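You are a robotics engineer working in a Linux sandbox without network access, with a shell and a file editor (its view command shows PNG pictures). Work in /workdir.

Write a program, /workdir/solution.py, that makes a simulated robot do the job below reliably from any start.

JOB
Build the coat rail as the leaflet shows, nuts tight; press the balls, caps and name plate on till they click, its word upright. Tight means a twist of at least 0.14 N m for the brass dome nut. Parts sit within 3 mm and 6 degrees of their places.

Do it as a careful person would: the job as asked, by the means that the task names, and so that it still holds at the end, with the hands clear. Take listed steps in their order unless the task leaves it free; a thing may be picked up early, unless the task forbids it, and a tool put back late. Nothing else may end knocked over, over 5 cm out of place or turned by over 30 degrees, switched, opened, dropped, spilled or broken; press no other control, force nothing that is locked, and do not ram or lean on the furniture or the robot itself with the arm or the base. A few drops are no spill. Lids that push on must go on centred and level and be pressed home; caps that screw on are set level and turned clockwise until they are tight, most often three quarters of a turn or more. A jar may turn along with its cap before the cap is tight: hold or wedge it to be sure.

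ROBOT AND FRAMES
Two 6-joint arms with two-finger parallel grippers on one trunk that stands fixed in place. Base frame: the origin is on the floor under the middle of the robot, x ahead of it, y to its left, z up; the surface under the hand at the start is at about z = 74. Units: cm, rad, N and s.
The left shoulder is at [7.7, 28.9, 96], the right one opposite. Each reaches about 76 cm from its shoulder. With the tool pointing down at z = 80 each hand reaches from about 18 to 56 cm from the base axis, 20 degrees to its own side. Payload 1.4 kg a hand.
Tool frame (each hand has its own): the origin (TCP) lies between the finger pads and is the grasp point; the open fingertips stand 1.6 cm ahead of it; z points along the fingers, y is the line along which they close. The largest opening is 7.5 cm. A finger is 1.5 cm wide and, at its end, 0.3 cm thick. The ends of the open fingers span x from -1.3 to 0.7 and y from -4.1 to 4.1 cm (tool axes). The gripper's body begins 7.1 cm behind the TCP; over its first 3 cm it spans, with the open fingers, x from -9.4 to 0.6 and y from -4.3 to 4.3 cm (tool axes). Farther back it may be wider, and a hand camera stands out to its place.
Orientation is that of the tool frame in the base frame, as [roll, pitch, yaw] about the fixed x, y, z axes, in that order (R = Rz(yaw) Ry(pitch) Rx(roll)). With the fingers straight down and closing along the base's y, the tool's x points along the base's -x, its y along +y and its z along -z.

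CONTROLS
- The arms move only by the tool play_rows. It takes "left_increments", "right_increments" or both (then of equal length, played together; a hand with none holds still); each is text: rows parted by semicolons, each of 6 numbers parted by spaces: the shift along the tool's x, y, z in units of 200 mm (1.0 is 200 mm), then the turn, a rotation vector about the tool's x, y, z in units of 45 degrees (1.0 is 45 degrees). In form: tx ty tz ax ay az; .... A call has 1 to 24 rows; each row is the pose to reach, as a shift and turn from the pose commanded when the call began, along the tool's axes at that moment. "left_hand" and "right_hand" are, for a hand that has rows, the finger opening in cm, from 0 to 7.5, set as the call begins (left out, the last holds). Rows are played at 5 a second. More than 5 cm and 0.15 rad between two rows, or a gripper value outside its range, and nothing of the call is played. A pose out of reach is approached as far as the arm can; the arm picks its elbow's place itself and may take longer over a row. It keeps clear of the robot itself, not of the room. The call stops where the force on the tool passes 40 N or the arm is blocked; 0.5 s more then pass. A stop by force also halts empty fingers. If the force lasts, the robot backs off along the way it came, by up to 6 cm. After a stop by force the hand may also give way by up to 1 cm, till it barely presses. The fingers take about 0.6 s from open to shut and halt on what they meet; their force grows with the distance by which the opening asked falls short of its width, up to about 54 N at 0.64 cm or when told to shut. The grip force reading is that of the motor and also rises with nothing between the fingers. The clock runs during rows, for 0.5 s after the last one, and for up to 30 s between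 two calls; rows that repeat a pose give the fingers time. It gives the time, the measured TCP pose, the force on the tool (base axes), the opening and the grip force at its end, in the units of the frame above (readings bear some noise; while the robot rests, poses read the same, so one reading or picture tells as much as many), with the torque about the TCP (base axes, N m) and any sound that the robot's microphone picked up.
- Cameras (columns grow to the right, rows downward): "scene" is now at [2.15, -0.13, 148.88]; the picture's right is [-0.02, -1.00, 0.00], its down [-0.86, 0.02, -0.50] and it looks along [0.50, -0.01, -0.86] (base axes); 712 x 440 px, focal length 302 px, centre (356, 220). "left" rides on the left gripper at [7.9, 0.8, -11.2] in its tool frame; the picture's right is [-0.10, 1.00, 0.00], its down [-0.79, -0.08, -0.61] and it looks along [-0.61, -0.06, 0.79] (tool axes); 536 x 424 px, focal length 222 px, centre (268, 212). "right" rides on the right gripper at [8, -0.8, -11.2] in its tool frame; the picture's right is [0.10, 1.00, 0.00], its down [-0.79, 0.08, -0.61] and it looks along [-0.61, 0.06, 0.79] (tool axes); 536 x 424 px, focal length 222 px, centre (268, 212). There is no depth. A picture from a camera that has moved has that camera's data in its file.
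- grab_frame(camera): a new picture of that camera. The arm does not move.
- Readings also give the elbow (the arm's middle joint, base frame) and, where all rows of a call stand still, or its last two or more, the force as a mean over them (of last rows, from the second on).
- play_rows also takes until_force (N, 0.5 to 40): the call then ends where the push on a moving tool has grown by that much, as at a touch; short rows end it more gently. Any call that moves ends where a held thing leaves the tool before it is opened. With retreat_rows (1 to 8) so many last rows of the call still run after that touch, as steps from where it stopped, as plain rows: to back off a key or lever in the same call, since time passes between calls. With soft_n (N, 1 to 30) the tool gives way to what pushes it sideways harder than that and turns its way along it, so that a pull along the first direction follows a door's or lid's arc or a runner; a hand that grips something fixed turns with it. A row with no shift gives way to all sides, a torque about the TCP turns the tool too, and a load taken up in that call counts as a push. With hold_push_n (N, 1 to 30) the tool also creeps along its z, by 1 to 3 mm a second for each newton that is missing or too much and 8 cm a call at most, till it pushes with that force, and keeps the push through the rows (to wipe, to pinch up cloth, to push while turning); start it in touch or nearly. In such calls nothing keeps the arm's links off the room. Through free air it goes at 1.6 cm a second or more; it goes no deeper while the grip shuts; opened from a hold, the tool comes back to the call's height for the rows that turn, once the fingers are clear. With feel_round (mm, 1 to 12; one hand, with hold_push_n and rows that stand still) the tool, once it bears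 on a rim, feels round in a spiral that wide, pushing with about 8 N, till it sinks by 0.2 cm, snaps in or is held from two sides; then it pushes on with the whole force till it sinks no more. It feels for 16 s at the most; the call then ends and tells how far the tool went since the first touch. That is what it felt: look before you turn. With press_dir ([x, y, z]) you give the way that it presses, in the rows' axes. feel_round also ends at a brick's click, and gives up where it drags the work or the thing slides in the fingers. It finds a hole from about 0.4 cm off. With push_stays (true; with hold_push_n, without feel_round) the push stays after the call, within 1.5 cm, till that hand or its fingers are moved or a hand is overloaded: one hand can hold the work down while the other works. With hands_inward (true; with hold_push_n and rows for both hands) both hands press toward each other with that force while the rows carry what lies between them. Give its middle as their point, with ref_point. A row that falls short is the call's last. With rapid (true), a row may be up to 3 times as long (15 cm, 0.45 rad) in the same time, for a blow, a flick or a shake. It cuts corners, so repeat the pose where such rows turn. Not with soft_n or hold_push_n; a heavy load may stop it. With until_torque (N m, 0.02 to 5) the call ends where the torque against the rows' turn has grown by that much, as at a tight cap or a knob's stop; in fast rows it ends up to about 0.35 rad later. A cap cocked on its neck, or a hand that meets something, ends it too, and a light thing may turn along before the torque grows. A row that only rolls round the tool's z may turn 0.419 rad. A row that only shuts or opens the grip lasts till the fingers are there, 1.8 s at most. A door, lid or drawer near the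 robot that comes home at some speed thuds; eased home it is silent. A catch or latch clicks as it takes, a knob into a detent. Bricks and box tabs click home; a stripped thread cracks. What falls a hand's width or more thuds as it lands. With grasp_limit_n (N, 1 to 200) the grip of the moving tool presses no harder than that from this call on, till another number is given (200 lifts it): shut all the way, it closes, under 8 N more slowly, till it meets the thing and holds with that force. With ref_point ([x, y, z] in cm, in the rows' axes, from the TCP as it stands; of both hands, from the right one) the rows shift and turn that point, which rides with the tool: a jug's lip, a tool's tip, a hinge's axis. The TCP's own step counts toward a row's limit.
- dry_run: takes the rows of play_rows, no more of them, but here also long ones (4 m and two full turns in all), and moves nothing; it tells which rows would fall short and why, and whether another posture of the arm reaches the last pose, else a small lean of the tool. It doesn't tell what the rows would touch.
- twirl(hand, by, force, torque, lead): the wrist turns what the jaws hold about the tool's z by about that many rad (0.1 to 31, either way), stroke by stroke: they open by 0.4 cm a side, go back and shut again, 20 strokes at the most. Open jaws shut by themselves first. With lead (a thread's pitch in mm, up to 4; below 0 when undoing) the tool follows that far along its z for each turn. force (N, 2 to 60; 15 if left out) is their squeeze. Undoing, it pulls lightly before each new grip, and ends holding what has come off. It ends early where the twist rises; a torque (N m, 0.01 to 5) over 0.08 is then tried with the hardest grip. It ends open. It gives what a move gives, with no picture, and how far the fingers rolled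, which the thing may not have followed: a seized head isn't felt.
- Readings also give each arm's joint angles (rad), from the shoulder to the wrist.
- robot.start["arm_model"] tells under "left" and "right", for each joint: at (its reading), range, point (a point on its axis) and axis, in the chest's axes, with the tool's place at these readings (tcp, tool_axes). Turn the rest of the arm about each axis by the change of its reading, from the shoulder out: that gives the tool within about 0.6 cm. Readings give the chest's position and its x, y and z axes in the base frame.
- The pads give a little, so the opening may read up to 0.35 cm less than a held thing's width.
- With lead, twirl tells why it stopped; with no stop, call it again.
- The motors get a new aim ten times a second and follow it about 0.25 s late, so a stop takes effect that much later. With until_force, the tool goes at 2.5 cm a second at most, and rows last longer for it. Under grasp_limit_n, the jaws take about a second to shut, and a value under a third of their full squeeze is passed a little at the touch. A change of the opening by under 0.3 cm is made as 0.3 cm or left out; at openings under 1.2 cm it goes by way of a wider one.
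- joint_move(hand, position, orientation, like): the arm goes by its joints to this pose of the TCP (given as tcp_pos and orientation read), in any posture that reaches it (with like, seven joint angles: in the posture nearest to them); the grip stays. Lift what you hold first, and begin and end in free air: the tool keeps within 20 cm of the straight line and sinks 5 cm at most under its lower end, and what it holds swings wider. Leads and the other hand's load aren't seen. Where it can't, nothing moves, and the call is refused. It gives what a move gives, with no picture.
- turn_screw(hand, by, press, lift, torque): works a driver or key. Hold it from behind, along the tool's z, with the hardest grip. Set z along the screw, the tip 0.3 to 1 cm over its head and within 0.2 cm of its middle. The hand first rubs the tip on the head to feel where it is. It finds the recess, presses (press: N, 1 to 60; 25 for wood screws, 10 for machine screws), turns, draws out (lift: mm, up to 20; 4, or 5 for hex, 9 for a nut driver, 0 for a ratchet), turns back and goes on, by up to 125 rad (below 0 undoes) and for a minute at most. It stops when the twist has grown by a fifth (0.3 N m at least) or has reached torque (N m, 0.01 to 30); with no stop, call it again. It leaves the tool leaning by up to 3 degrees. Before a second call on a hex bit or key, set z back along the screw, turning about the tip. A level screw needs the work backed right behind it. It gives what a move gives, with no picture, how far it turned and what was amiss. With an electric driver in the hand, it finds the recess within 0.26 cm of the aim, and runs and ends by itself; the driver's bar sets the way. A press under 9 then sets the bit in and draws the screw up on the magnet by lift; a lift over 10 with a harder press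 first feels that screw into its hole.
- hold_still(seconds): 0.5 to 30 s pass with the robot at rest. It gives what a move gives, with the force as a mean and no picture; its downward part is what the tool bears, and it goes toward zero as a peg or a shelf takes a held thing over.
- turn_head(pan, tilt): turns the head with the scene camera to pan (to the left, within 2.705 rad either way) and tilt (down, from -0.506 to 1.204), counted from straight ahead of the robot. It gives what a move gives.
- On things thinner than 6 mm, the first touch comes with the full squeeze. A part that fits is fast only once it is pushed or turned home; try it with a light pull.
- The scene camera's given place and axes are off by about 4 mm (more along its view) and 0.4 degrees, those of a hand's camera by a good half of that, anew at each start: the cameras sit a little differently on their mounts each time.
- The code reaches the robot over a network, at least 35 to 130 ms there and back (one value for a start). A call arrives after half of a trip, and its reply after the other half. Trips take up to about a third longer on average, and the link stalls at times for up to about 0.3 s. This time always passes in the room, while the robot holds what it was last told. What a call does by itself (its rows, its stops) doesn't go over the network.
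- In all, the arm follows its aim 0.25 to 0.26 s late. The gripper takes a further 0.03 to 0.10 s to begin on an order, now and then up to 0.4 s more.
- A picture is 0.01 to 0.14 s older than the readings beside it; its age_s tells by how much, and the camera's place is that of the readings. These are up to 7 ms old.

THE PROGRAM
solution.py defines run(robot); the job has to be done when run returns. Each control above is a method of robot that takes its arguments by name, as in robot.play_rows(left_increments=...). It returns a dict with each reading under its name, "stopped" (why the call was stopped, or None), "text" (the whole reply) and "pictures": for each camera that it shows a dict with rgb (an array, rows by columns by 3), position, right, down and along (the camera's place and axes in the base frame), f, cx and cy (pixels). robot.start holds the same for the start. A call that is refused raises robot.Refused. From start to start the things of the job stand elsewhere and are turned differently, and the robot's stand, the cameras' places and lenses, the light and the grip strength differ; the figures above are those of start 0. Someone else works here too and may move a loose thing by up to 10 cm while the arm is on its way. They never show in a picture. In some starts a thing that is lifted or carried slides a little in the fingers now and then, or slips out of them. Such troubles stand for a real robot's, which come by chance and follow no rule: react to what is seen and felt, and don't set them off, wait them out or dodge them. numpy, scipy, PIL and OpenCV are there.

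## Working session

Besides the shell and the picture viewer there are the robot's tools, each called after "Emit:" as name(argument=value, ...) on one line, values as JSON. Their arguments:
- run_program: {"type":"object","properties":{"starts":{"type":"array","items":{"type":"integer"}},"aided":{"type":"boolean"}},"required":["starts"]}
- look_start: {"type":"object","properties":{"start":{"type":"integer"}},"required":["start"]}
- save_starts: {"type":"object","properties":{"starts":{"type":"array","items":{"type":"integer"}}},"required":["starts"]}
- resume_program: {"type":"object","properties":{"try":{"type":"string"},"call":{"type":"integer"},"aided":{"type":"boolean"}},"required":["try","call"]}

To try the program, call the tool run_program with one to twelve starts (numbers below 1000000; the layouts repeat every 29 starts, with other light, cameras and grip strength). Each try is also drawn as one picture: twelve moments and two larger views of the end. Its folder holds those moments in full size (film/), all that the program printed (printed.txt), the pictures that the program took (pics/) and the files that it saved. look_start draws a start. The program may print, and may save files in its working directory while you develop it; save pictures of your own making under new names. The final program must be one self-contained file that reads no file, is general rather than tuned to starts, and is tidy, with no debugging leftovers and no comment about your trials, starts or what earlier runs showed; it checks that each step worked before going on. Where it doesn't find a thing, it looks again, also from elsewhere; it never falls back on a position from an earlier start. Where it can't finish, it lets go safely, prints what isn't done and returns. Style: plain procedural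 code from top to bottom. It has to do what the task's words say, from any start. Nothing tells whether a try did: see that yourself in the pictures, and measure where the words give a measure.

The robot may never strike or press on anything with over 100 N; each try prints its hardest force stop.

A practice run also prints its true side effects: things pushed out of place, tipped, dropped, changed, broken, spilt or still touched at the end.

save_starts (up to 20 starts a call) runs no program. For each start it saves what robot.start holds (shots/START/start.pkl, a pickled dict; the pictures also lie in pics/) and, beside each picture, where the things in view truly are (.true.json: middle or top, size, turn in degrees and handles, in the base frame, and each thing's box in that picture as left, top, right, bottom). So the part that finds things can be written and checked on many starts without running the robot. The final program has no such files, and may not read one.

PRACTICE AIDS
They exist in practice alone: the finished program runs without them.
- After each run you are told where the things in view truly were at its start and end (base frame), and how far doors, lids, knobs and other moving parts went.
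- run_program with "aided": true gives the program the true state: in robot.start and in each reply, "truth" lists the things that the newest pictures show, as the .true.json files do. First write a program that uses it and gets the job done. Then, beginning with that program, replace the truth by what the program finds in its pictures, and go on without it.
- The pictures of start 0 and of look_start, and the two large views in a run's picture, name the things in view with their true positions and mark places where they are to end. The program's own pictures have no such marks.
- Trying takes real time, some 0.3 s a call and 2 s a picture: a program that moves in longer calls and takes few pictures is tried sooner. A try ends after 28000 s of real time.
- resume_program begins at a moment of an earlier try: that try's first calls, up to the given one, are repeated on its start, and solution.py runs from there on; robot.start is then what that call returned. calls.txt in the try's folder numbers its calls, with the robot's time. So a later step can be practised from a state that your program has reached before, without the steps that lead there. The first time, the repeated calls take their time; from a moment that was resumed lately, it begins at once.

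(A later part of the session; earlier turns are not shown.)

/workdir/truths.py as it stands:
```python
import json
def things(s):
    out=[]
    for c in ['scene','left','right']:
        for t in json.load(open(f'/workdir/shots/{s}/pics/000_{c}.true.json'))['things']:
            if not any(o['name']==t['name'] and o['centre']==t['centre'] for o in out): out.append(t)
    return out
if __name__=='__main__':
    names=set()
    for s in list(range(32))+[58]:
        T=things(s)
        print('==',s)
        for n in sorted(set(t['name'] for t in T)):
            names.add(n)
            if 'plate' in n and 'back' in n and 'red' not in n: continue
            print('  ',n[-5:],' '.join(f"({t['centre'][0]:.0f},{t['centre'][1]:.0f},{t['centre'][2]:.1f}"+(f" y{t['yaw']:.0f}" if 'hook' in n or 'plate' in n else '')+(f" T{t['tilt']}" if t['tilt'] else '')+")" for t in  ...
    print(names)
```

```bash
cd /workdir/dev; cat m6_scene.py m7_space.py
```

```text
# ---------------------------------------------------- the table's fixtures

def box_kernel(half, yaw, step, rim=1.0):
    """Weights that give the mean over a turned rectangle, less that over a rim round it."""
    n = int((np.hypot(*half) + 1.5 * rim) / step)
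    out = (np.abs(np.moveaxis(np.mgrid[-n:n + 1, -n:n + 1], 0, -1) * step @ rot(2, yaw)[:2, :2]) - half).max(-1)
    inside = ramp(out, step / 2, -step / 2)
    around = ramp(out, rim + step / 2, rim - step / 2) - inside
    return (inside / inside.sum() - 0.6 * around / around.sum()).astype(np.float32)


def find_rectangle(image, grid, half, yaws):
    """The pose of the rectangle that an image on a level grid shows best."""
    best = (0.4, None)
    for yaw in np.radians(yaws):
        scores = cv2.filter2D(image.astype(np.float32), -1, box_kernel(half, yaw, grid[1, 0, 0] - grid[0, 0, 0]))
        if scores.max() > best[0]:
            best = scores.max(), pose(grid.reshape(-1, 3)[scores.argmax()], rot(2, yaw))
    if best[1] is None:
        raise Trouble("the rail, the rack or the peg board is not to be seen")
    return best[1]


def within(points, frame, half):
    """Whether points lie over a rectangle."""
    return (np.abs(apply(inverse(frame), points)[..., :2]) < half).all(-1)


def on_table(points, margin=0.0):
    return within(points, W.table, np.subtract(TOP, margin))


def find_table(view):
    """The table top's frame, from its front and right edges."""
    table = likeness("table", view.colours)

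    def border(grid):
        share = sample(table, project(view, grid)).mean(1)
        rise = share[5:] - share[:-5]
        return rise.max(), grid[rise.argmax() + 2].mean(0)

    yaws = rot(2, np.radians(np.arange(-12, 12.1, 0.5)))
    fronts = [border(level_grid(pose([26, 10, TABLE], axes), 14, 55, 0.4)) for axes in yaws]
    best = np.argmax([rise for rise, _ in fronts])
    front = pose(fronts[best][1], yaws[best])
    corner = border(level_grid(front @ pose([58, -72, 0], rot(2, np.pi / 2)), 22, 20, 0.4))[1]
    return front @ pose([TOP[0], apply(inverse(front), corner)[1] + TOP[1], 0])


def find_leaflet(view):
    """The frame of the leaflet's lower edge."""
    paper = cv2.blur(likeness("name", view.colours) * np.minimum(view.colours[..., 1], 2), (3, 3))
    places = level_grid(shifted(W.rail @ pose([24, 0, 0]), (TABLE - RAIL_TOP) * UP), 14, 20, 1.0).reshape(-1, 3)
    share = np.linspace(0.03, 0.97, 25)[:, None, None]
    border = (SHEET * share + np.roll(SHEET, 1, 0) * (1 - share)).reshape(-1, 3) - SHEET.mean(0)
    best = (-1, None)
    for axes in rot(2, np.radians(np.arange(-35, 36, 2))):
        inner, outer = (sample(paper, project(view, places[:, None] + (border * k + SHEET.mean(0)) @ axes.T))
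                        for k in (0.955, 1.045))
        scores = (inner - outer).mean(1)
        if scores.max() > best[0]:
            best = scores.max(), pose(places[scores.argmax()], axes)
    return fit([view], [("name", [SHEET])], best[1], [1, 1, 0.1, 0.003, 0.02, 0.05], slack=0)[0]


def read_leaflet(view):
    """The plates' colours in the order in which step 2 sets them on the rail, from the left."""
    across, up = np.meshgrid(np.linspace(0.35, 0.65, 90), np.linspace(0.67, 0.79, 30))
    points = SHEET[0] + across[..., None] * (SHEET[1] - SHEET[0]) + up[..., None] * (SHEET[3] - SHEET[0])
    colours = sample(view.colours, project(view, apply(W.leaflet, points)))
    place = {}
    for colour in PLATES:
        like = cv2.GaussianBlur(likeness(colour, colours) * np.ptp(colours, axis=2), (0, 0), 2)
        if like.max() < 0.1:
            raise Trouble("the leaflet cannot be read")
        place[colour] = like.max(0).argmax()
    return sorted(place, key=place.get)


def find_fixtures(view):
    W.table = find_table(view)
    grid = level_grid(pose([50, 15, 75.2]), 38, 70, 0.4)
    colours = sample(view.colours, project(view, grid))
    wood = likeness("wood", colours) * on_table(grid, 1)
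    W.rail = find_rectangle(wood, grid, JIG, np.arange(-20, 21, 1.5))
    wood *= ~within(grid, W.rail, np.add(JIG, 0.6))
    W.board = find_rectangle(wood, grid, BOARD, np.arange(-90, 90, 3))
    plates = np.max([likeness(colour, colours) for colour in PLATES], 0)
    wood = np.maximum(wood, plates) * ~within(grid, W.board, np.add(BOARD, 0.6)) * (grid[..., 0] < W.rail[0, 3])
    W.rack = find_rectangle(wood * on_table(grid, 1), grid, RACK, np.arange(-30, 31, 1.5))
    for name, half, top, low in (("rail", JIG, RAIL_TOP, 74.6), ("board", BOARD, 74.9, 74.9), ("rack", RACK, 74.6, 74.6)):
        t = shifted(getattr(W, name), (top - 75.2) * UP)
        model = [("wood", [slab(*half, TABLE - top, low - top)])]
        setattr(W, name, fit([view], model, t, [0.5, 0.5, 1e-3, 1e-4, 1e-4, 0.03], (3, 2), slack=0)[0])
    W.leaflet = find_leaflet(view)


def bare_height(view, points):
    """The height of the table, rail or peg board about these points, if the head sees nothing else there."""
    heights = np.full(len(points), np.nan)
    for material, top, where in (("table", TABLE, on_table(points, 1)), ("wood", 74.9, within(points, W.board, (10, 7.5))),
                                 ("wood", RAIL_TOP, within(points, W.rail, (4.2, 20.3)))):
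        bare = cv2.erode((likeness(material, cv2.blur(view.colours, (3, 3))) > 0.5).astype(np.uint8), np.ones((7, 7)))
        heights[where & (sample(bare, project(view, points), cv2.INTER_NEAREST) > 0)] = top
    return heights


# ------------------------------------------------------------- loose parts

def material(part):
    return part.colour or part.kind


def floor_under(kind, point):
    """The height of what a part at this place most likely rests on."""
    for frame, half, top in ((W.rail, (5, 21), RAIL_TOP), (W.rail, JIG, 74.6),
                             (W.board, BOARD, 75.7 if kind == "cap" else 74.9),
                             (W.rack, RACK, 75.5 if kind == "plate" else 74.6)):
        if within(point, frame, half):
            return top
    return TABLE


def resting(kind, axes, place):
    """The pose of a part that is turned so, with its middle over a place and its lowest point at that height."""
    lowest = (np.concatenate(SHAPES[kind]) @ axes[..., 2, :, None]).min((-2, -1))
    return pose(place - axes @ MIDDLE[kind] * [1, 1, 0] - lowest[..., None] * UP, axes)


def match(sights, kind, t, span, rise=0.0):
    """The score and pose, shifted by up to span and rise, whose outline best parts a material from the rest.

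    sights lists pictures, each with its map of that material."""
    middle = apply(t, MIDDLE[kind])
    scales = [view.f / max((middle - view.pose[:3, 3]) @ view.pose[:3, 2], 1) for view, _ in sights]
    step = max(0.12 if span < 1.5 and not rise else 0.25, 0.6 / max(scales))
    places = level_grid(pose(middle), span, span, step).reshape(-1, 1, 3)
    places = (places + np.arange(-rise, rise + step / 2, step)[:, None] * UP).reshape(-1, 3)
    scores = np.zeros(len(places))
    for (view, like), scale in zip(sights, scales):
        _, pixels, normals = contour(view, SHAPES[kind], t, max(0.35 * scale, 1.5))
        if len(pixels) >= 8:
            pixels = pixels + (project(view, places) - project(view, middle))[:, None]
            depth = max(0.25 * scale, 1.1) * normals
            scores += (sample(like, pixels - depth) - 0.8 * sample(like, pixels + depth)).mean(1) / len(sights)
    return scores.max(), shifted(t, places[scores.argmax()] - middle)


def search(sights, kind, pixel, span):
    """The score and pose of the resting part that best suits pictures, near a pixel of the first."""
    best, view = (0, None), sights[0][0]
    floor = floor_under(kind, at_height(view, pixel, TABLE + 1.5))
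    yaws = np.radians([0] if kind in ROUND else np.arange(0, 360 if kind == "hook" else 180, 12))
    for rest in RESTS[kind][:3 if kind == "hook" else 1]:
        if best[0] < 0.7:
            rise = apply(resting(kind, rest, np.zeros(3)), MIDDLE[kind])[2]
            place = at_height(view, pixel, floor + rise) - rise * UP
            for yaw in yaws:
                score, t = match(sights, kind, resting(kind, rot(2, yaw) @ rest, place), span)
                best = (score, t) if score > best[0] else best
    return best


def likeness_map(view, name):
    """Where a picture shows a material, leaving out the leaflet and what is off the table, far off or fitted."""
    like = likeness(name, view.colours)
    if name in ("ball", "name"):
        shade = cv2.blur(cv2.erode(view.colours[..., 1], np.ones((3, 3))), (31, 31))
        like *= ramp(view.colours[..., 1] / (shade + 1e-3), 1.05, 1.25)
    if name == "name":
        size = int(0.9 * view.f / (view.pose[2, 3] - TABLE)) | 1
        like = cv2.morphologyEx(like, cv2.MORPH_CLOSE, cv2.getStructuringElement(cv2.MORPH_ELLIPSE, (size, size)))
    ground = at_height(view, np.dstack(np.indices(like.shape)[::-1]), TABLE)
    like *= view.free * on_table(ground, 0.7) * (1 - paint(view, [SHEET], W.leaflet, 2))
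    like *= np.hypot(ground[..., 0] - 6, np.abs(ground[..., 1]) - 30) < 88
    for part in W.fitted:
        if material(part) == name or (name, material(part)) in (("nut", "yellow"), ("cap", "red"), ("ball", "name")):
            like *= 1 - paint(view, SHAPES[part.kind], part.pose, 2)
    return like.astype(np.float32)


def find_all(view, kind, colour, taken):
    """The parts of a kind that a picture shows, the surest first; taken masks what other parts explain."""
    like = likeness_map(view, colour or kind) * (1 - taken)
    scale = view.f / (view.pose[2, 3] - TABLE) * 0.8
    seeds, parts = cv2.GaussianBlur(like, (0, 0), scale * (0.5 if kind in ROUND else 1.1)), []
    for _ in range(14):
        pixel = np.array(np.unravel_index(seeds.argmax(), seeds.shape)[::-1])
        if seeds.max() < (0.2 if kind == "hook" else 0.35):
            break
        score, t = search([(view, like)], kind, pixel, 1.0 if kind in ROUND else 3.0)
        cv2.circle(seeds, pixel, int(scale * (1.3 if kind in ROUND else 2.5)), 0, -1)
        if score > 0.35:
            parts.append(SimpleNamespace(kind=kind, colour=colour, pose=t, score=score))
            free = 1 - paint(view, SHAPES[kind], t)
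            like, seeds = like * free, seeds * cv2.erode(free, np.ones((3, 3)))
    return sorted(parts, key=lambda part: -part.score)


COUNTS = {"plate": 1, "name": 1, "hook": 4, "ball": 4, "nut": 4, "cap": 2}


def find_parts(view):
    """The loose parts that a picture shows."""
    parts, taken = [], np.zeros(view.free.shape, np.uint8)
    for kind, count in COUNTS.items():
        for colour in PLATES if kind == "plate" else [None]:
            missing = count - sum(material(part) == (colour or kind) for part in W.fitted)
            found = find_all(view, kind, colour, taken)[:missing] if missing else []
            parts += found
            for part in found:
                if material(part) in ("yellow", "name"):
                    taken |= paint(view, SHAPES[kind], part.pose, 1)
    return parts


# ------------------------------------------------- keeping clear of things

def boxes_of(shape, t, rounded=0.0):
    """Boxes round a shape's pieces: frame, half sizes and the radius of the edges."""
    halves = [np.ptp(piece, axis=0) / 2 for piece in shape]
    return [(t @ pose(piece.min(0) + half), half, rounded * half.min()) for piece, half in zip(shape, halves)]


def part_boxes(parts, *but):
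    return [box for part in parts if not any(part is other for other in but)
            for box in boxes_of(SHAPES[part.kind], part.pose, 0.8)]


def fixed_boxes():
    boxes = [box for name, shape in FIXTURES.items() for box in boxes_of(shape, getattr(W, name))]
    boxes += boxes_of([slab(1.5, 21.5, 0, 30.5, at=(0.7, 0, 0))], W.leaflet @ pose(axes=rot(1, np.pi / 6)))
    return boxes + boxes_of([PLATFORM], np.eye(4)) + part_boxes(W.fitted)


def obstacles(*but):
    return fixed_boxes() + part_boxes(W.parts, *but)


def hand_balls(opening):
    """Spheres (x, y, z, radius) that fill the fingers, the gripper's body, the wrist and the camera."""
    balls = []
    for z in (1.5, 1.1, 0.6, 0, -0.8, -1.7, -2.8, -4, -5.3):
        least, thick = (np.interp(-z, -FINGER[:, 0], FINGER[:, k]) for k in (1, 2))
        n = int((FINGER_EDGE - least - thick) / max(thick, 0.6)) + 2
        balls += [(x, side * (opening + thick) / 2, z, thick / 2) for side in (1, -1)
                  for x in np.linspace(least + thick / 2, FINGER_EDGE - thick / 2, n)]
    balls += [(x, y, -7.6, 1.6) for x in (-7.9, -5.5, -3.1, -0.8) for y in (-2.9, -1, 1, 2.9)]
    balls += [(-4.4, 0, z, 3.6) for z in (-11, -15, -19, -23)] + [(x, 0, -11.7, 1.1) for x in (0, 2, 4, 6)]
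    return np.array(balls + [(8.4, 0, -11.6, 2.0)])


def part_balls(kind, t):
    """Spheres along a part's surface."""
    points = np.concatenate(SHAPES[kind])
    points = points[np.unique(np.round(points / 0.8), axis=0, return_index=True)[1]]
    if kind in ("plate", "name"):
        points = np.concatenate([MIDDLE[kind] + (points - MIDDLE[kind]) * [a, b, 1] for a in (1, 0.4) for b in (1, 0.4)])
    return np.c_[apply(t, points), np.zeros(len(points))]


def clearance(t, balls, boxes, most=2.0):
    """How far spheres that ride on poses stay from the boxes, up to a most."""
    points = apply(t, balls[:, :3]).reshape(-1, 3)
    radii = np.tile(balls[:, 3], len(points) // len(balls))
    least = np.full(len(points), most)
    order = np.argsort(points[:, 2] - radii)
    points, radii = points[order], radii[order]
    low, high = points.min(0) - radii.max(), points.max(0) + radii.max()
    for frame, half, radius in boxes:
        middle, reach = frame[:3, 3], np.abs(frame[:3, :3]) @ half + most
        if (middle + reach > low).all() and (middle - reach < high).all():
            n = np.searchsorted(points[:, 2] - radii, middle[2] + reach[2])
            near = np.flatnonzero((np.abs(points[:n, 0] - middle[0]) < reach[0] + radii[:n])
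                                  & (np.abs(points[:n, 1] - middle[1]) < reach[1] + radii[:n]))
            out = np.abs((points[near] - middle) @ frame[:3, :3]) - half + radius
            far = np.linalg.norm(np.maximum(out, 0), axis=1) + np.minimum(out.max(1), 0) - radius - radii[near]
            least[order[near]] = np.minimum(least[order[near]], far)
    return least.reshape(t.shape[:-2] + (-1,)).min(-1)


def carried_balls(hand, opening=None):
    """The spheres of a hand and of what it holds."""
    balls = hand_balls(gap(hand) if opening is None else opening)
    if W.held and W.held.hand == hand:
        balls = np.r_[balls, part_balls(W.held.kind, W.held.in_hand)]
    return balls


# --------------------------------------------------------------- travelling

def in_reach(hand, t, room=0.05):
    return joint_room(motors_for(hand, t)) > room


def joint_path(hand, corners, step, spin):
    """True poses along straight ways in the joints, spaced evenly in time."""
    fine = np.concatenate([np.linspace(a, b, 30, endpoint=False) for a, b in zip(corners, corners[1:])] + [corners[-1:]])
    shifts, turns = steps_between(true_pose(hand, fine))
    time = np.r_[0, np.cumsum(np.maximum(shifts / step, turns / spin) + 1e-9)]
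    paces = np.arange(int(time[-1]) + 3)
    paces = np.minimum(np.minimum(0.5 + 0.5 * paces, 0.2 + 0.35 * paces[::-1]), 1)
    at = np.cumsum(paces) / paces.sum() * time[-1]
    return true_pose(hand, np.stack([np.interp(at, time, joint) for joint in fine.T], 1))


def raised(hand, t, by):
    """Joint angles with the tool that much higher, and drawn in or out as far as the reach requires."""
    outward = unit((t[:3, 3] - arm_base(hand)) * [1, 1, 0])
    q = motors_for(hand, shifted(t, by * UP + np.outer([0, -0.25, 0.25, -0.5, 0.5, -1, 1, -1.5], by * outward)))
    return q[np.argmax(joint_room(q) > 0)] if (joint_room(q) > 0).any() else motors_for(hand, t)


def route(hand, target, balls, boxes):
    """The joint corners of the lowest way that keeps clear of the boxes, and by how much it does."""
    start, best = aimed(hand), (-np.inf, None)
    ends = np.minimum(clearance(np.array([start, target]), balls, boxes) - 0.25, 1.3)
    heights = np.array([start[2, 3], target[2, 3]])
    for level in [0, *(heights.min() + np.array([1.5, 3, 5, 7, 9, 12, 16, 20, 25]))]:
        rises = np.maximum(level - heights, 0)
        corners = np.array([motors_for(hand, start), raised(hand, start, rises[0]),
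                            raised(hand, target, rises[1]), motors_for(hand, target)])
        path = joint_path(hand, corners, 0.8, 0.06)
        away = [np.linalg.norm(path[:, :3, 3] - end[:3, 3], axis=1) for end in (start, target)]
        needed = np.minimum(np.minimum(ends[0] + 0.1 * away[0], ends[1] + 0.1 * away[1]), 1.3)
        spare = (clearance(path, balls, boxes) - needed).min()
        if spare > best[0] + 0.05:
            best = spare, corners
        if spare > 0:
            break
    return best[1], best[0]


def travel(hand, target, opening=None):
    """Takes a hand to a pose over and round whatever is in the way."""
    if not in_reach(hand, target, 0):
        raise Trouble("a place is out of reach")
    if W.working != hand:
        park()
        W.working = hand
    corners, spare = route(hand, target, carried_balls(hand, opening), obstacles())
    if spare < -1.2:
        raise Trouble("there is no clear way")
    path = joint_path(hand, corners, 3.0 if W.held else 4.5, 0.14)
    if not play(hand, np.r_[path, path[-1:]], opening):
        raise Trouble("the arm was stopped on its way")


def park():
    if W.working:
        travel(W.working, parking(W.working))
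    W.working = None


def viewpoints(hand, point, count, opening=None, facing=None):
    """Tool poses from which a hand's camera has close, free and well spread views of a point."""
    outward = np.arctan2(*(point - arm_base(hand))[1::-1])
    yaw, pitch, back = np.meshgrid(np.linspace(-1.5, 1.5, 11), np.linspace(-0.5, 1.1, 9), [6, 8, 11, 14, 18], indexing="ij")
    t = pose(point, pointing(outward + yaw.ravel(), pitch.ravel())) @ pose(np.outer(back, [-0.35, 0, -1]))
    t = t[in_reach(hand, t)]
    boxes = obstacles()
    t = t[clearance(t, carried_balls(hand, opening), boxes) > 1.5] if len(t) else t
    if not len(t):
        raise Trouble("a place cannot be looked at")
    eyes = (t @ mount(hand))[:, :3, 3] - point
    sights = pose(point + unit(eyes)[:, None] * np.arange(2, 12, 0.7)[:, None])
    hidden = clearance(sights, np.zeros((1, 4)), boxes).min(1) < 0.4
    cost = np.linalg.norm(eyes, axis=1) / 8 + 3 * hidden + 6 * ramp(unit(eyes)[:, 2], 0.5, 0.1)
    q, last, chosen = motors_for(hand, t), motors(hand), []
    for _ in range(count):
        apart = np.arccos(np.clip(unit(eyes) @ unit(eyes[chosen]).T, -1, 1)).min(1, initial=0.9)
        chosen.append(np.argmin(cost + 0.3 * np.abs(q - last).max(1) - 4 * apart))
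        last = q[chosen[-1]]
    return t[chosen]


def look_round(hand, point, count, opening=None):
    views = []
    for t in viewpoints(hand, point, count, opening):
        travel(hand, t, opening)
        views.append(prepare(grab(hand)))
    return views


def look_from_head():
    park()
    return prepare(grab("scene"))


def calibration_tour(hand, rng):
    """Poses of all kinds from which a hand's camera sees the fixtures."""
    spots = [apply(W.rail, [-2, y * SIDE[hand], 0]) for y in (15, 5, -5)]
    spots += [W.rack[:3, 3], apply(W.rack, [0, 9, 0])] if hand == "left" else [W.board[:3, 3]] * 2
    boxes, poses, n = obstacles(), [], 500
    for k, roll in enumerate(np.linspace(-1.7, 1.7, 16)):
        spot = spots[3 * k % 5]
        outward = np.arctan2(*(spot - arm_base(hand))[1::-1])
        axes = pointing(outward, rng.uniform(-0.3, 0.8, n), rng.uniform(-0.35, 0.35, n)) @ rot(2, roll)
        camera = pose(axes=axes) @ MOUNT[hand]
        ray = unit(camera[:, :3, 2] - 0.5 * camera[:, :3, 1])
        t = pose(spot + rng.normal(size=(n, 3)) * [2, 2, 0] - ray * rng.uniform(19, 28, (n, 1)) - camera[:, :3, 3], axes)
        t = t[in_reach(hand, t, 0.1) & (t[:, 2, 3] > 84) & (ray[:, 2] < -0.7)][:40]
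        poses += list(t[clearance(t, hand_balls(7.5) + [0, 0, 0, 2.5], boxes) > 1.9][:1]) if len(t) else []
    return poses


def calibrate():
    """Finds the fixtures and the parts, and the errors of the arms and the head."""
    for hand in SIDE:
        play(hand, joint_path(hand, np.array([motors(hand), motors_for(hand, parking(hand))]), 4.5, 0.14))
    W.reply = W.robot.turn_head(pan=0.25, tilt=1.0)
    W.reply = W.robot.hold_still(seconds=0.5)
    views = [look_from_head()]
    find_fixtures(views[0])
    W.parts = find_parts(views[0])
    rng = np.random.default_rng(0)
    for _ in range(3):
        for hand in SIDE:
            for t in calibration_tour(hand, rng):
                travel(hand, t)
                views.append(grab(hand))
        if adjust_bundle(views):
            find_fixtures(views[0])
            W.parts = find_parts(views[0])
            return
    raise Trouble("the arms could not be calibrated")
```

```bash
cd /workdir/dev; cat m8_examine.py d_head.py y1.py dv.py sv.py
```

```text
# ------------------------------------------------- measuring a part closely

# The name plate's lettering, a sign to the millimetre.
WORD = np.pad([[".+#".index(sign) for sign in row] for row in """
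.++++....++#++...+++#+..++#++++..+##+.
+#####..+#####+..+####+.+#####++#####+
##++##+.###+##+..+####+.+####+.+##+###
##..+#+.##+.+##..+####+...##+..+#+.+##
##..+#+.##+.+##..+#+##+...##+..+##+...
##..+++.##+.+##..##++##...##+..+###+..
##......##+.+##..##++##...##+...+###+.
##......##+.+##..##.+##...##+....+###.
##..+...##+.+##..##..##...##+.....+###
##..##+.##+.+##..##..##...##+..+++.+##
##..##+.##+.+##.+######+..##+..+##..##
##..##+.##+.+##.+######+..##+..+##..##
###+##+.+##+##+.+##..##+..##+..+##+###
+#####..+#####+.+##..##+..##+...#####+
.++++.....+#+...+++..+++..+++....+##+.
""".split()], ((1, 1), (2, 2))).ravel()
WORD_SPOTS = -level_grid(pose([0, 0, -1.0]), 0.8, 2.05, 0.1).reshape(-1, 3)


def word_misses(view, t):
    """How a picture differs from the lettering for poses of the name plate; 2 in squares is no likeness."""
    pixels = project(view, apply(t, WORD_SPOTS))
    free = sample(view.free, pixels, cv2.INTER_NEAREST)[0]
    seen, wanted = (unit(free * (x - (free * x).sum(-1, keepdims=True) / max(free.sum(), 1)))
                    for x in (sample(view.colours[..., 1].copy(), pixels), -WORD))
    return seen - wanted


def fit_word(view, t, span):
    """Moves the name plate in its own plane till its lettering lies on that in a picture."""
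    x, steps = np.zeros(3), np.diag([0.04, 0.04, 0.02])

    def moved(x):
        return t @ pose(x * [1, 1, 0], rot(2, x[..., 2]))

    for yaw in (0, -0.07, 0.07):
        tries = np.r_[[x], level_grid(pose([0, 0, yaw]), span, span, 0.12).reshape(-1, 3)]
        x = tries[(word_misses(view, moved(tries)) ** 2).sum(1).argmin()]
    for _ in range(5):
        misses = word_misses(view, moved(x + np.r_[0 * steps[:1], steps, -steps]))
        slopes = (misses[1:4] - misses[4:]) / (2 * steps.sum(1, keepdims=True))
        x = x - np.linalg.solve(slopes @ slopes.T + np.eye(3), slopes @ misses[0])
    return moved(x), 1 - (misses[0] ** 2).sum() / 2


def find_word(views, t):
    """The name plate's pose near this one, by its lettering, and how well that shows in each picture."""
    ways = [[fit_word(view, t @ pose(axes=rot(2, yaw)), 0.6) for view in views] for yaw in (0, np.pi)]
    poses, quality = map(np.array, zip(*max(ways, key=lambda fits: sum(q for _, q in fits))))
    weights = ramp(quality, 0.5, 0.8) + 1e-6
    centres = apply(poses, UP)
    sights = unit(centres - [view.pose[:3, 3] for view in views])
    across = weights[:, None, None] * (1.002 * np.eye(3) - sights[:, None] * sights[..., None])
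    centre = np.linalg.solve(across.sum(0), (across @ centres[..., None]).sum(0))[:, 0]
    axes = Rotation.from_matrix(poses[:, :3, :3]).mean(weights).as_matrix()
    return pose(centre - axes[:, 2], axes), quality


def outline(part):
    return [("china" if part.kind in ("ball", "name") else material(part), SHAPES[part.kind])]


def tilted(kind, middle, axis):
    """The pose of a round part with this middle and axis; its y axis lies level."""
    axes = rot(2, np.arctan2(axis[1], axis[0])) @ rot(1, np.arctan2(np.hypot(*axis[:2]), axis[2]))
    return pose(middle - axes @ MIDDLE[kind], axes)


def directions(n):
    """Evenly spread unit vectors, from straight up to straight down."""
    z, around = np.linspace(1, -1, n), np.arange(n) * 2.39996
    return np.c_[np.sqrt(1 - z * z) * np.cos(around), np.sqrt(1 - z * z) * np.sin(around), z]


def find_hole(views, middle):
    """How plainly a ball shows its hole, and the direction from there to its top."""
    axes = directions(900)
    poses = np.array([tilted("ball", middle, axis) for axis in axes])
    total, weight = 0, 0.3
    for view in views:
        inner, outer = (sample(view.colours[..., 1].copy(), project(view, apply(poses, lathe(ring, n=8))))
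                        for ring in ([(0.06, 0), (0.16, 0)], [(0.5, 0)]))
        facing = ramp(axes @ unit(middle - view.pose[:3, 3]), 0.25, 0.5)
        facing *= sample(view.free, project(view, poses[:, :3, 3]), cv2.INTER_NEAREST)
        total += facing * (1 - inner.mean(1) / (np.sort(outer)[:, 1] + 0.01))
        weight += facing
    return (total / weight).max(), axes[(total / weight).argmax()]


def locate_round(views, part, t):
    kind = part.kind
    upright, quality = fit(views, outline(part), t, [0.3, 0.3, 0.3, 1e-4, 1e-4, 1e-4])
    middle = apply(upright, MIDDLE[kind])
    plain, axis = find_hole(views, middle) if kind == "ball" else (0, None)
    tries = []
    for axis in [axis] if plain > 0.2 else directions(22):
        swing = 0.05 if plain > 0.2 else 0.3
        tries.append(fit(views, outline(part), tilted(kind, middle, axis), [0.2, 0.2, 0.2, swing, swing, swing], (4, 2.5, 2.5)))
    t, best = max(tries, key=lambda pair: pair[1].mean())
    D.info = plain, quality.mean(), best.mean(), np.degrees(np.arccos(t[2, 2]))
    if plain <= 0.2 and (t[2, 2] > np.cos(0.2) or best.mean() < 1.08 * quality.mean()):
        return upright, quality
    return tilted(kind, apply(t, MIDDLE[kind]), t[:3, 2]), best


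def locate(views, part):
    """A part's pose in pictures from a hand, and how well it fits each."""
    kind, middle = part.kind, apply(part.pose, MIDDLE[part.kind])
    name = outline(part)[0][0]
    sights = [(view, likeness_map(view, name)) for view in views]
    if kind in ROUND:
        return locate_round(views, part, match(sights, kind, tilted(kind, middle, UP), 1.25, 1.75)[1])
    tries = [match(sights, kind, pose(middle, rot(2, yaw)) @ shifted(part.pose, -middle), 1.25, 0.75) for yaw in (0, -0.15, 0.15)]
    if max(score for score, _ in tries) < 0.6:
        tries.append(search(sights, kind, project(views[0], middle), 2.5))
    t = max(tries, key=lambda pair: pair[0])[1]
    lean = 1e-4 if kind == "name" else 0.04
    t, quality = fit(views, outline(part), t, [0.4, 0.4, 0.4, lean, lean, 0.12], (8, 5, 3, 2.5))
    D.info = [round(score, 2) for score, _ in tries]
    return find_word(views, t) if kind == "name" else (t, quality)


import pickle, time, os, sys, traceback
np.set_printoptions(precision=3, suppress=True, linewidth=200)
D = SimpleNamespace(calls=0, log=None, views=[], t0=time.time())


def note(*a):
    if D.log is None:
        D.log = open("log.txt", "a") if "/runs/" in os.getcwd() else sys.stdout
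    clock = W.reply["clock"] if hasattr(W, "reply") else 0
    print("[%d %.0f]" % (D.calls, clock), *[("%.3f" % x if isinstance(x, float) else x) for x in a], file=D.log, flush=True)


class _Proxy:
    def __init__(self, robot):
        self._r, self.start, self.Refused = robot, robot.start, robot.Refused

    def __getattr__(self, name):
        f = getattr(self._r, name)

        def call(**k):
            r = f(**k)
            D.calls += 1
            ex = [l for l in r["text"].split("\n") if not l.startswith(("clock", "left_", "right_", "chest", "head pan", "left joints allow", "right joints allow", "taken", "hardest press", "stops so far"))]
            if ex and name != "grab_frame":
                note("   >>", name, {a: b for a, b in k.items() if "increments" not in a}, ex)
            if r.get("truth"):
                D.truth = r["truth"]
            return r
        return call


_grab = grab


def grab(camera):
    v = _grab(camera)
    v.n = len(D.views)
    v.tag = getattr(D, "tag", "")
    v.truth = getattr(D, "truth", None)
    D.views.append({k: x for k, x in vars(v).items() if k != "rgb"})
    v.errors = D.views[-1]["errors"] = dict(W.errors)
    return v


def checkpoint(name):
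    os.makedirs("ck", exist_ok=True)
    state = {k: x for k, x in vars(W).items() if k not in ("robot", "reply")}
    state["reply"] = {k: x for k, x in W.reply.items() if k != "pictures"}
    pickle.dump(state, open("ck/%d.pkl" % D.calls, "wb"))
    note("CHECKPOINT", name, "call", D.calls, "cpu %.0f real %.0f" % (time.process_time(), time.time() - D.t0))


def restore(robot, run, call):
    near = max(c for c in (int(f[:-4]) for f in os.listdir("/workdir/runs/%s/ck" % run)) if c <= call)
    vars(W).update(pickle.load(open("/workdir/runs/%s/ck/%d.pkl" % (run, near), "rb")))
    W.robot = robot
    if "left_tcp_pos" in robot.start:
        was, W.reply = W.reply, robot.start
        for hand in SIDE:
            if near != call or np.abs(np.subtract(was[hand + "_tcp_pos"], W.reply[hand + "_tcp_pos"])).max() > 0.4:
                W.aim[hand] = read_pose(hand)
    D.calls = call


def harness(robot, main):
    try:
        main(_Proxy(robot))
    except Exception:
        note(traceback.format_exc())
        print("CRASH", traceback.format_exc()[-300:])
    finally:
        pickle.dump(D.views, open("views.pkl", "wb"))
        note("END cpu %.0f real %.0f" % (time.process_time(), time.time() - D.t0))


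def load_views(run, which=None):
    import glob
    meta = pickle.load(open("/workdir/runs/%s/views.pkl" % run, "rb"))
    files = [f for f in sorted(glob.glob("/workdir/runs/%s/pics/*.png" % run), key=lambda f: int(os.path.basename(f).split("_")[0])) if not os.path.basename(f).startswith("000")]
    files = files[len(files) - len(meta):]
    out = []
    for i, (m, f) in enumerate(zip(meta, files)):
        if which is None or i in which:
            v = SimpleNamespace(**m)
            v.rgb, v.file = cv2.imread(f)[:, :, ::-1].copy(), f
            out.append(v)
    return out


def load_state(run, call=None):
    calls = sorted(int(f[:-4]) for f in os.listdir("/workdir/runs/%s/ck" % run))
    vars(W).update(pickle.load(open("/workdir/runs/%s/ck/%d.pkl" % (run, calls[0] if call is None else calls[call] if call < 0 else call), "rb")))

def main(robot):
    begin(robot)
    calibrate()
    note("table", W.table[:3, 3], yaw_of(W.table), "rail", W.rail[:3, 3], yaw_of(W.rail))
    note("parts", [(material(p), p.pose[:2, 3].round(0).tolist(), round(float(p.score), 2)) for p in W.parts])
    park()
    checkpoint("calibrated")
    side = lambda p: min(SIDE, key=lambda h: np.linalg.norm(p.pose[:3, 3] - arm_base(h)))
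    for hand in SIDE:
        for p in sorted(W.parts, key=lambda p: p.pose[1, 3]):
            if side(p) == hand and p.colour in (None, "yellow"):
                D.tag = "part%d" % [q is p for q in W.parts].index(True)
                try:
                    look_round(hand, apply(p.pose, MIDDLE[p.kind]), 3, 4.0)
                except Trouble as e:
                    note("TROUBLE", e, p.kind, p.pose[:3, 3])
        for k, y in enumerate((14.5, 6.5, 0, -6.5, -14.5)):
            if y * SIDE[hand] >= 0:
                D.tag = "rail%d%s" % (k, hand)
                look_round(hand, apply(W.rail, [1, y, 0.5]), 2, 4.0)
    park()

def run(robot):
    harness(robot, main)
from lib import *
def rect(v,T,ax,ay,rx,ry,sc=30,gam=.6,off=(0,0,0),grid=1):
    """picture redrawn on a plane of frame T; ax -> columns, ay -> rows (vectors in T)"""
    a,b=np.meshgrid(np.arange(rx[0],rx[1],1/sc),np.arange(ry[0],ry[1],1/sc))
    P=apply(T,(a[...,None]*np.array(ax,float)+b[...,None]*np.array(ay,float)+off).reshape(-1,3)).reshape(a.shape+(3,))
    im=(255*(sample(v.rgb,project(v,P),cv2.INTER_CUBIC)/255.)**gam).astype('u1').copy()
    o=im.copy()
    if grid:
      for x in np.arange(np.ceil(rx[0]),rx[1],grid):
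        c=int(round((x-rx[0])*sc)); cv2.line(o,(c,0),(c,im.shape[0]),(255,0,0) if x==0 else (0,255,255),1)
        cv2.putText(im,'%g'%x,(c+1,10),0,.33,(255,0,0),1)
      for y in np.arange(np.ceil(ry[0]),ry[1],grid):
        c=int(round((y-ry[0])*sc)); cv2.line(o,(0,c),(im.shape[1],c),(255,0,0) if y==0 else (0,255,255),1)
        cv2.putText(im,'%g'%y,(1,c-1),0,.33,(255,0,0),1)
    return cv2.addWeighted(im,.75,o,.25,0)
def save(name,ims,cols):
    H=max(i.shape[0] for i in ims); Wd=max(i.shape[1] for i in ims); rows=(len(ims)+cols-1)//cols
    M=np.zeros((rows*H,cols*Wd,3),'u1')
    for k,i in enumerate(ims): M[k//cols*H:k//cols*H+i.shape[0],k%cols*Wd:k%cols*Wd+i.shape[1]]=i if i.ndim==3 else i[...,None]
    cv2.imwrite('/workdir/v/%s.png'%name,M[:,:,::-1])
def sview(pic):
    v=SimpleNamespace(camera='scene',rgb=pic['rgb'],f=pic['f'],centre=np.array([pic['cx'],pic['cy']])-.5)
    v.given=v.pose=pose(pic['position'],Rotation.from_matrix(np.c_[pic['right'],pic['down'],pic['along']]).as_matrix()); return v
from importlib.machinery import SourceFileLoader
things=SourceFileLoader('t','/workdir/truths.py').load_module().things
def old_views(run):
    out=[]
    for e in pickle.load(open('/workdir/runs/%s/log.pkl'%run,'rb')):
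        v=sview(e['pic']); v.camera=e['cam']; v.tag=e.get('tag')
        if v.camera!='scene':
            W.reply=e['read']; v.q=motors(v.camera); v.gap=gap(v.camera); v.tool=true_pose(v.camera,v.q); v.pose=v.tool@mount(v.camera)
        out.append(v)
    return out
def crop(v,c,half=2.2,n=200,gam=.8,grid=0):
    d=unit(np.array(c)-v.pose[:3,3]); r=unit(np.cross(d,UP)); dn=np.cross(d,r)
    return rect(v,pose(c,np.c_[r,dn,d]),[1,0,0],[0,1,0],(-half,half),(-half,half),sc=n/2/half,gam=gam,grid=grid)
COL=dict(plate=(255,255,255),hook=(255,0,255),nut=(255,0,0),ball=(0,0,255),cap=(0,255,0),name=(255,128,0))
def draw(v,parts,sc=3,box=None,fix=True):
    im=cv2.resize(v.rgb,None,fx=sc,fy=sc,interpolation=cv2.INTER_CUBIC); allp=[]
    L=[(SHAPES[p.kind],p.pose,COL[p.kind],'%.2f'%getattr(p,'score',0)) for p in parts]
    if fix: L+=[([slab(*JIG,-2.4,-1.8)],W.rail,(0,255,255),''),([slab(*RACK,-.6,0)],W.rack,(0,255,255),''),([slab(*BOARD,-.9,0)],W.board,(0,255,255),''),([SHEET],W.leaflet,(0,255,255),'')]
    for sh,t,c,txt in L:
        px=contour(v,sh,t,1)[1]
        for p in px: cv2.circle(im,tuple(np.round((p+.5)*sc-.5).astype(int)),0,c,1)
        if len(px):
            cv2.putText(im,txt,tuple((px.max(0)*sc).astype(int)),0,.35,c,1); allp.append(px)
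    allp=np.concatenate(allp); lo=np.maximum(allp.min(0)-12,0)*sc; hi=(allp.max(0)+12)*sc
    return im[int(lo[1]):int(hi[1]),int(lo[0]):int(hi[0])]
def load21(s):
    run='021_start%s'%s; load_state(run,999); V=load_views(run)
    for v in V:
        if v.camera=='scene': v.pose=head_pose(v,W.head_error)
        else: v.tool=true_pose(v.camera,v.q); v.pose=v.tool@mount(v.camera)
    return V
"""sv.py run tagfilter scale cols [crop x0,y0,x1,y1] : montage of a run's pictures"""
from dv import *
run=sys.argv[1]; sel=sys.argv[2].split(','); sc=float(sys.argv[3]); cols=int(sys.argv[4])
box=[int(a) for a in sys.argv[5].split(',')] if len(sys.argv)>5 else None
ims=[]
for v in load_views(run):
    if sel==['all'] or v.tag in sel or str(v.n) in sel:
        im=v.rgb if box is None else v.rgb[box[1]:box[3],box[0]:box[2]]
        im=cv2.resize((255*(im/255.)**.75).astype('u1'),None,fx=sc,fy=sc,interpolation=cv2.INTER_CUBIC if sc>1 else cv2.INTER_AREA)
        cv2.putText(im,'%d %s'%(v.n,v.tag),(3,14),0,.5,(255,255,0),1); ims.append(im)
save('a',ims,cols)
```

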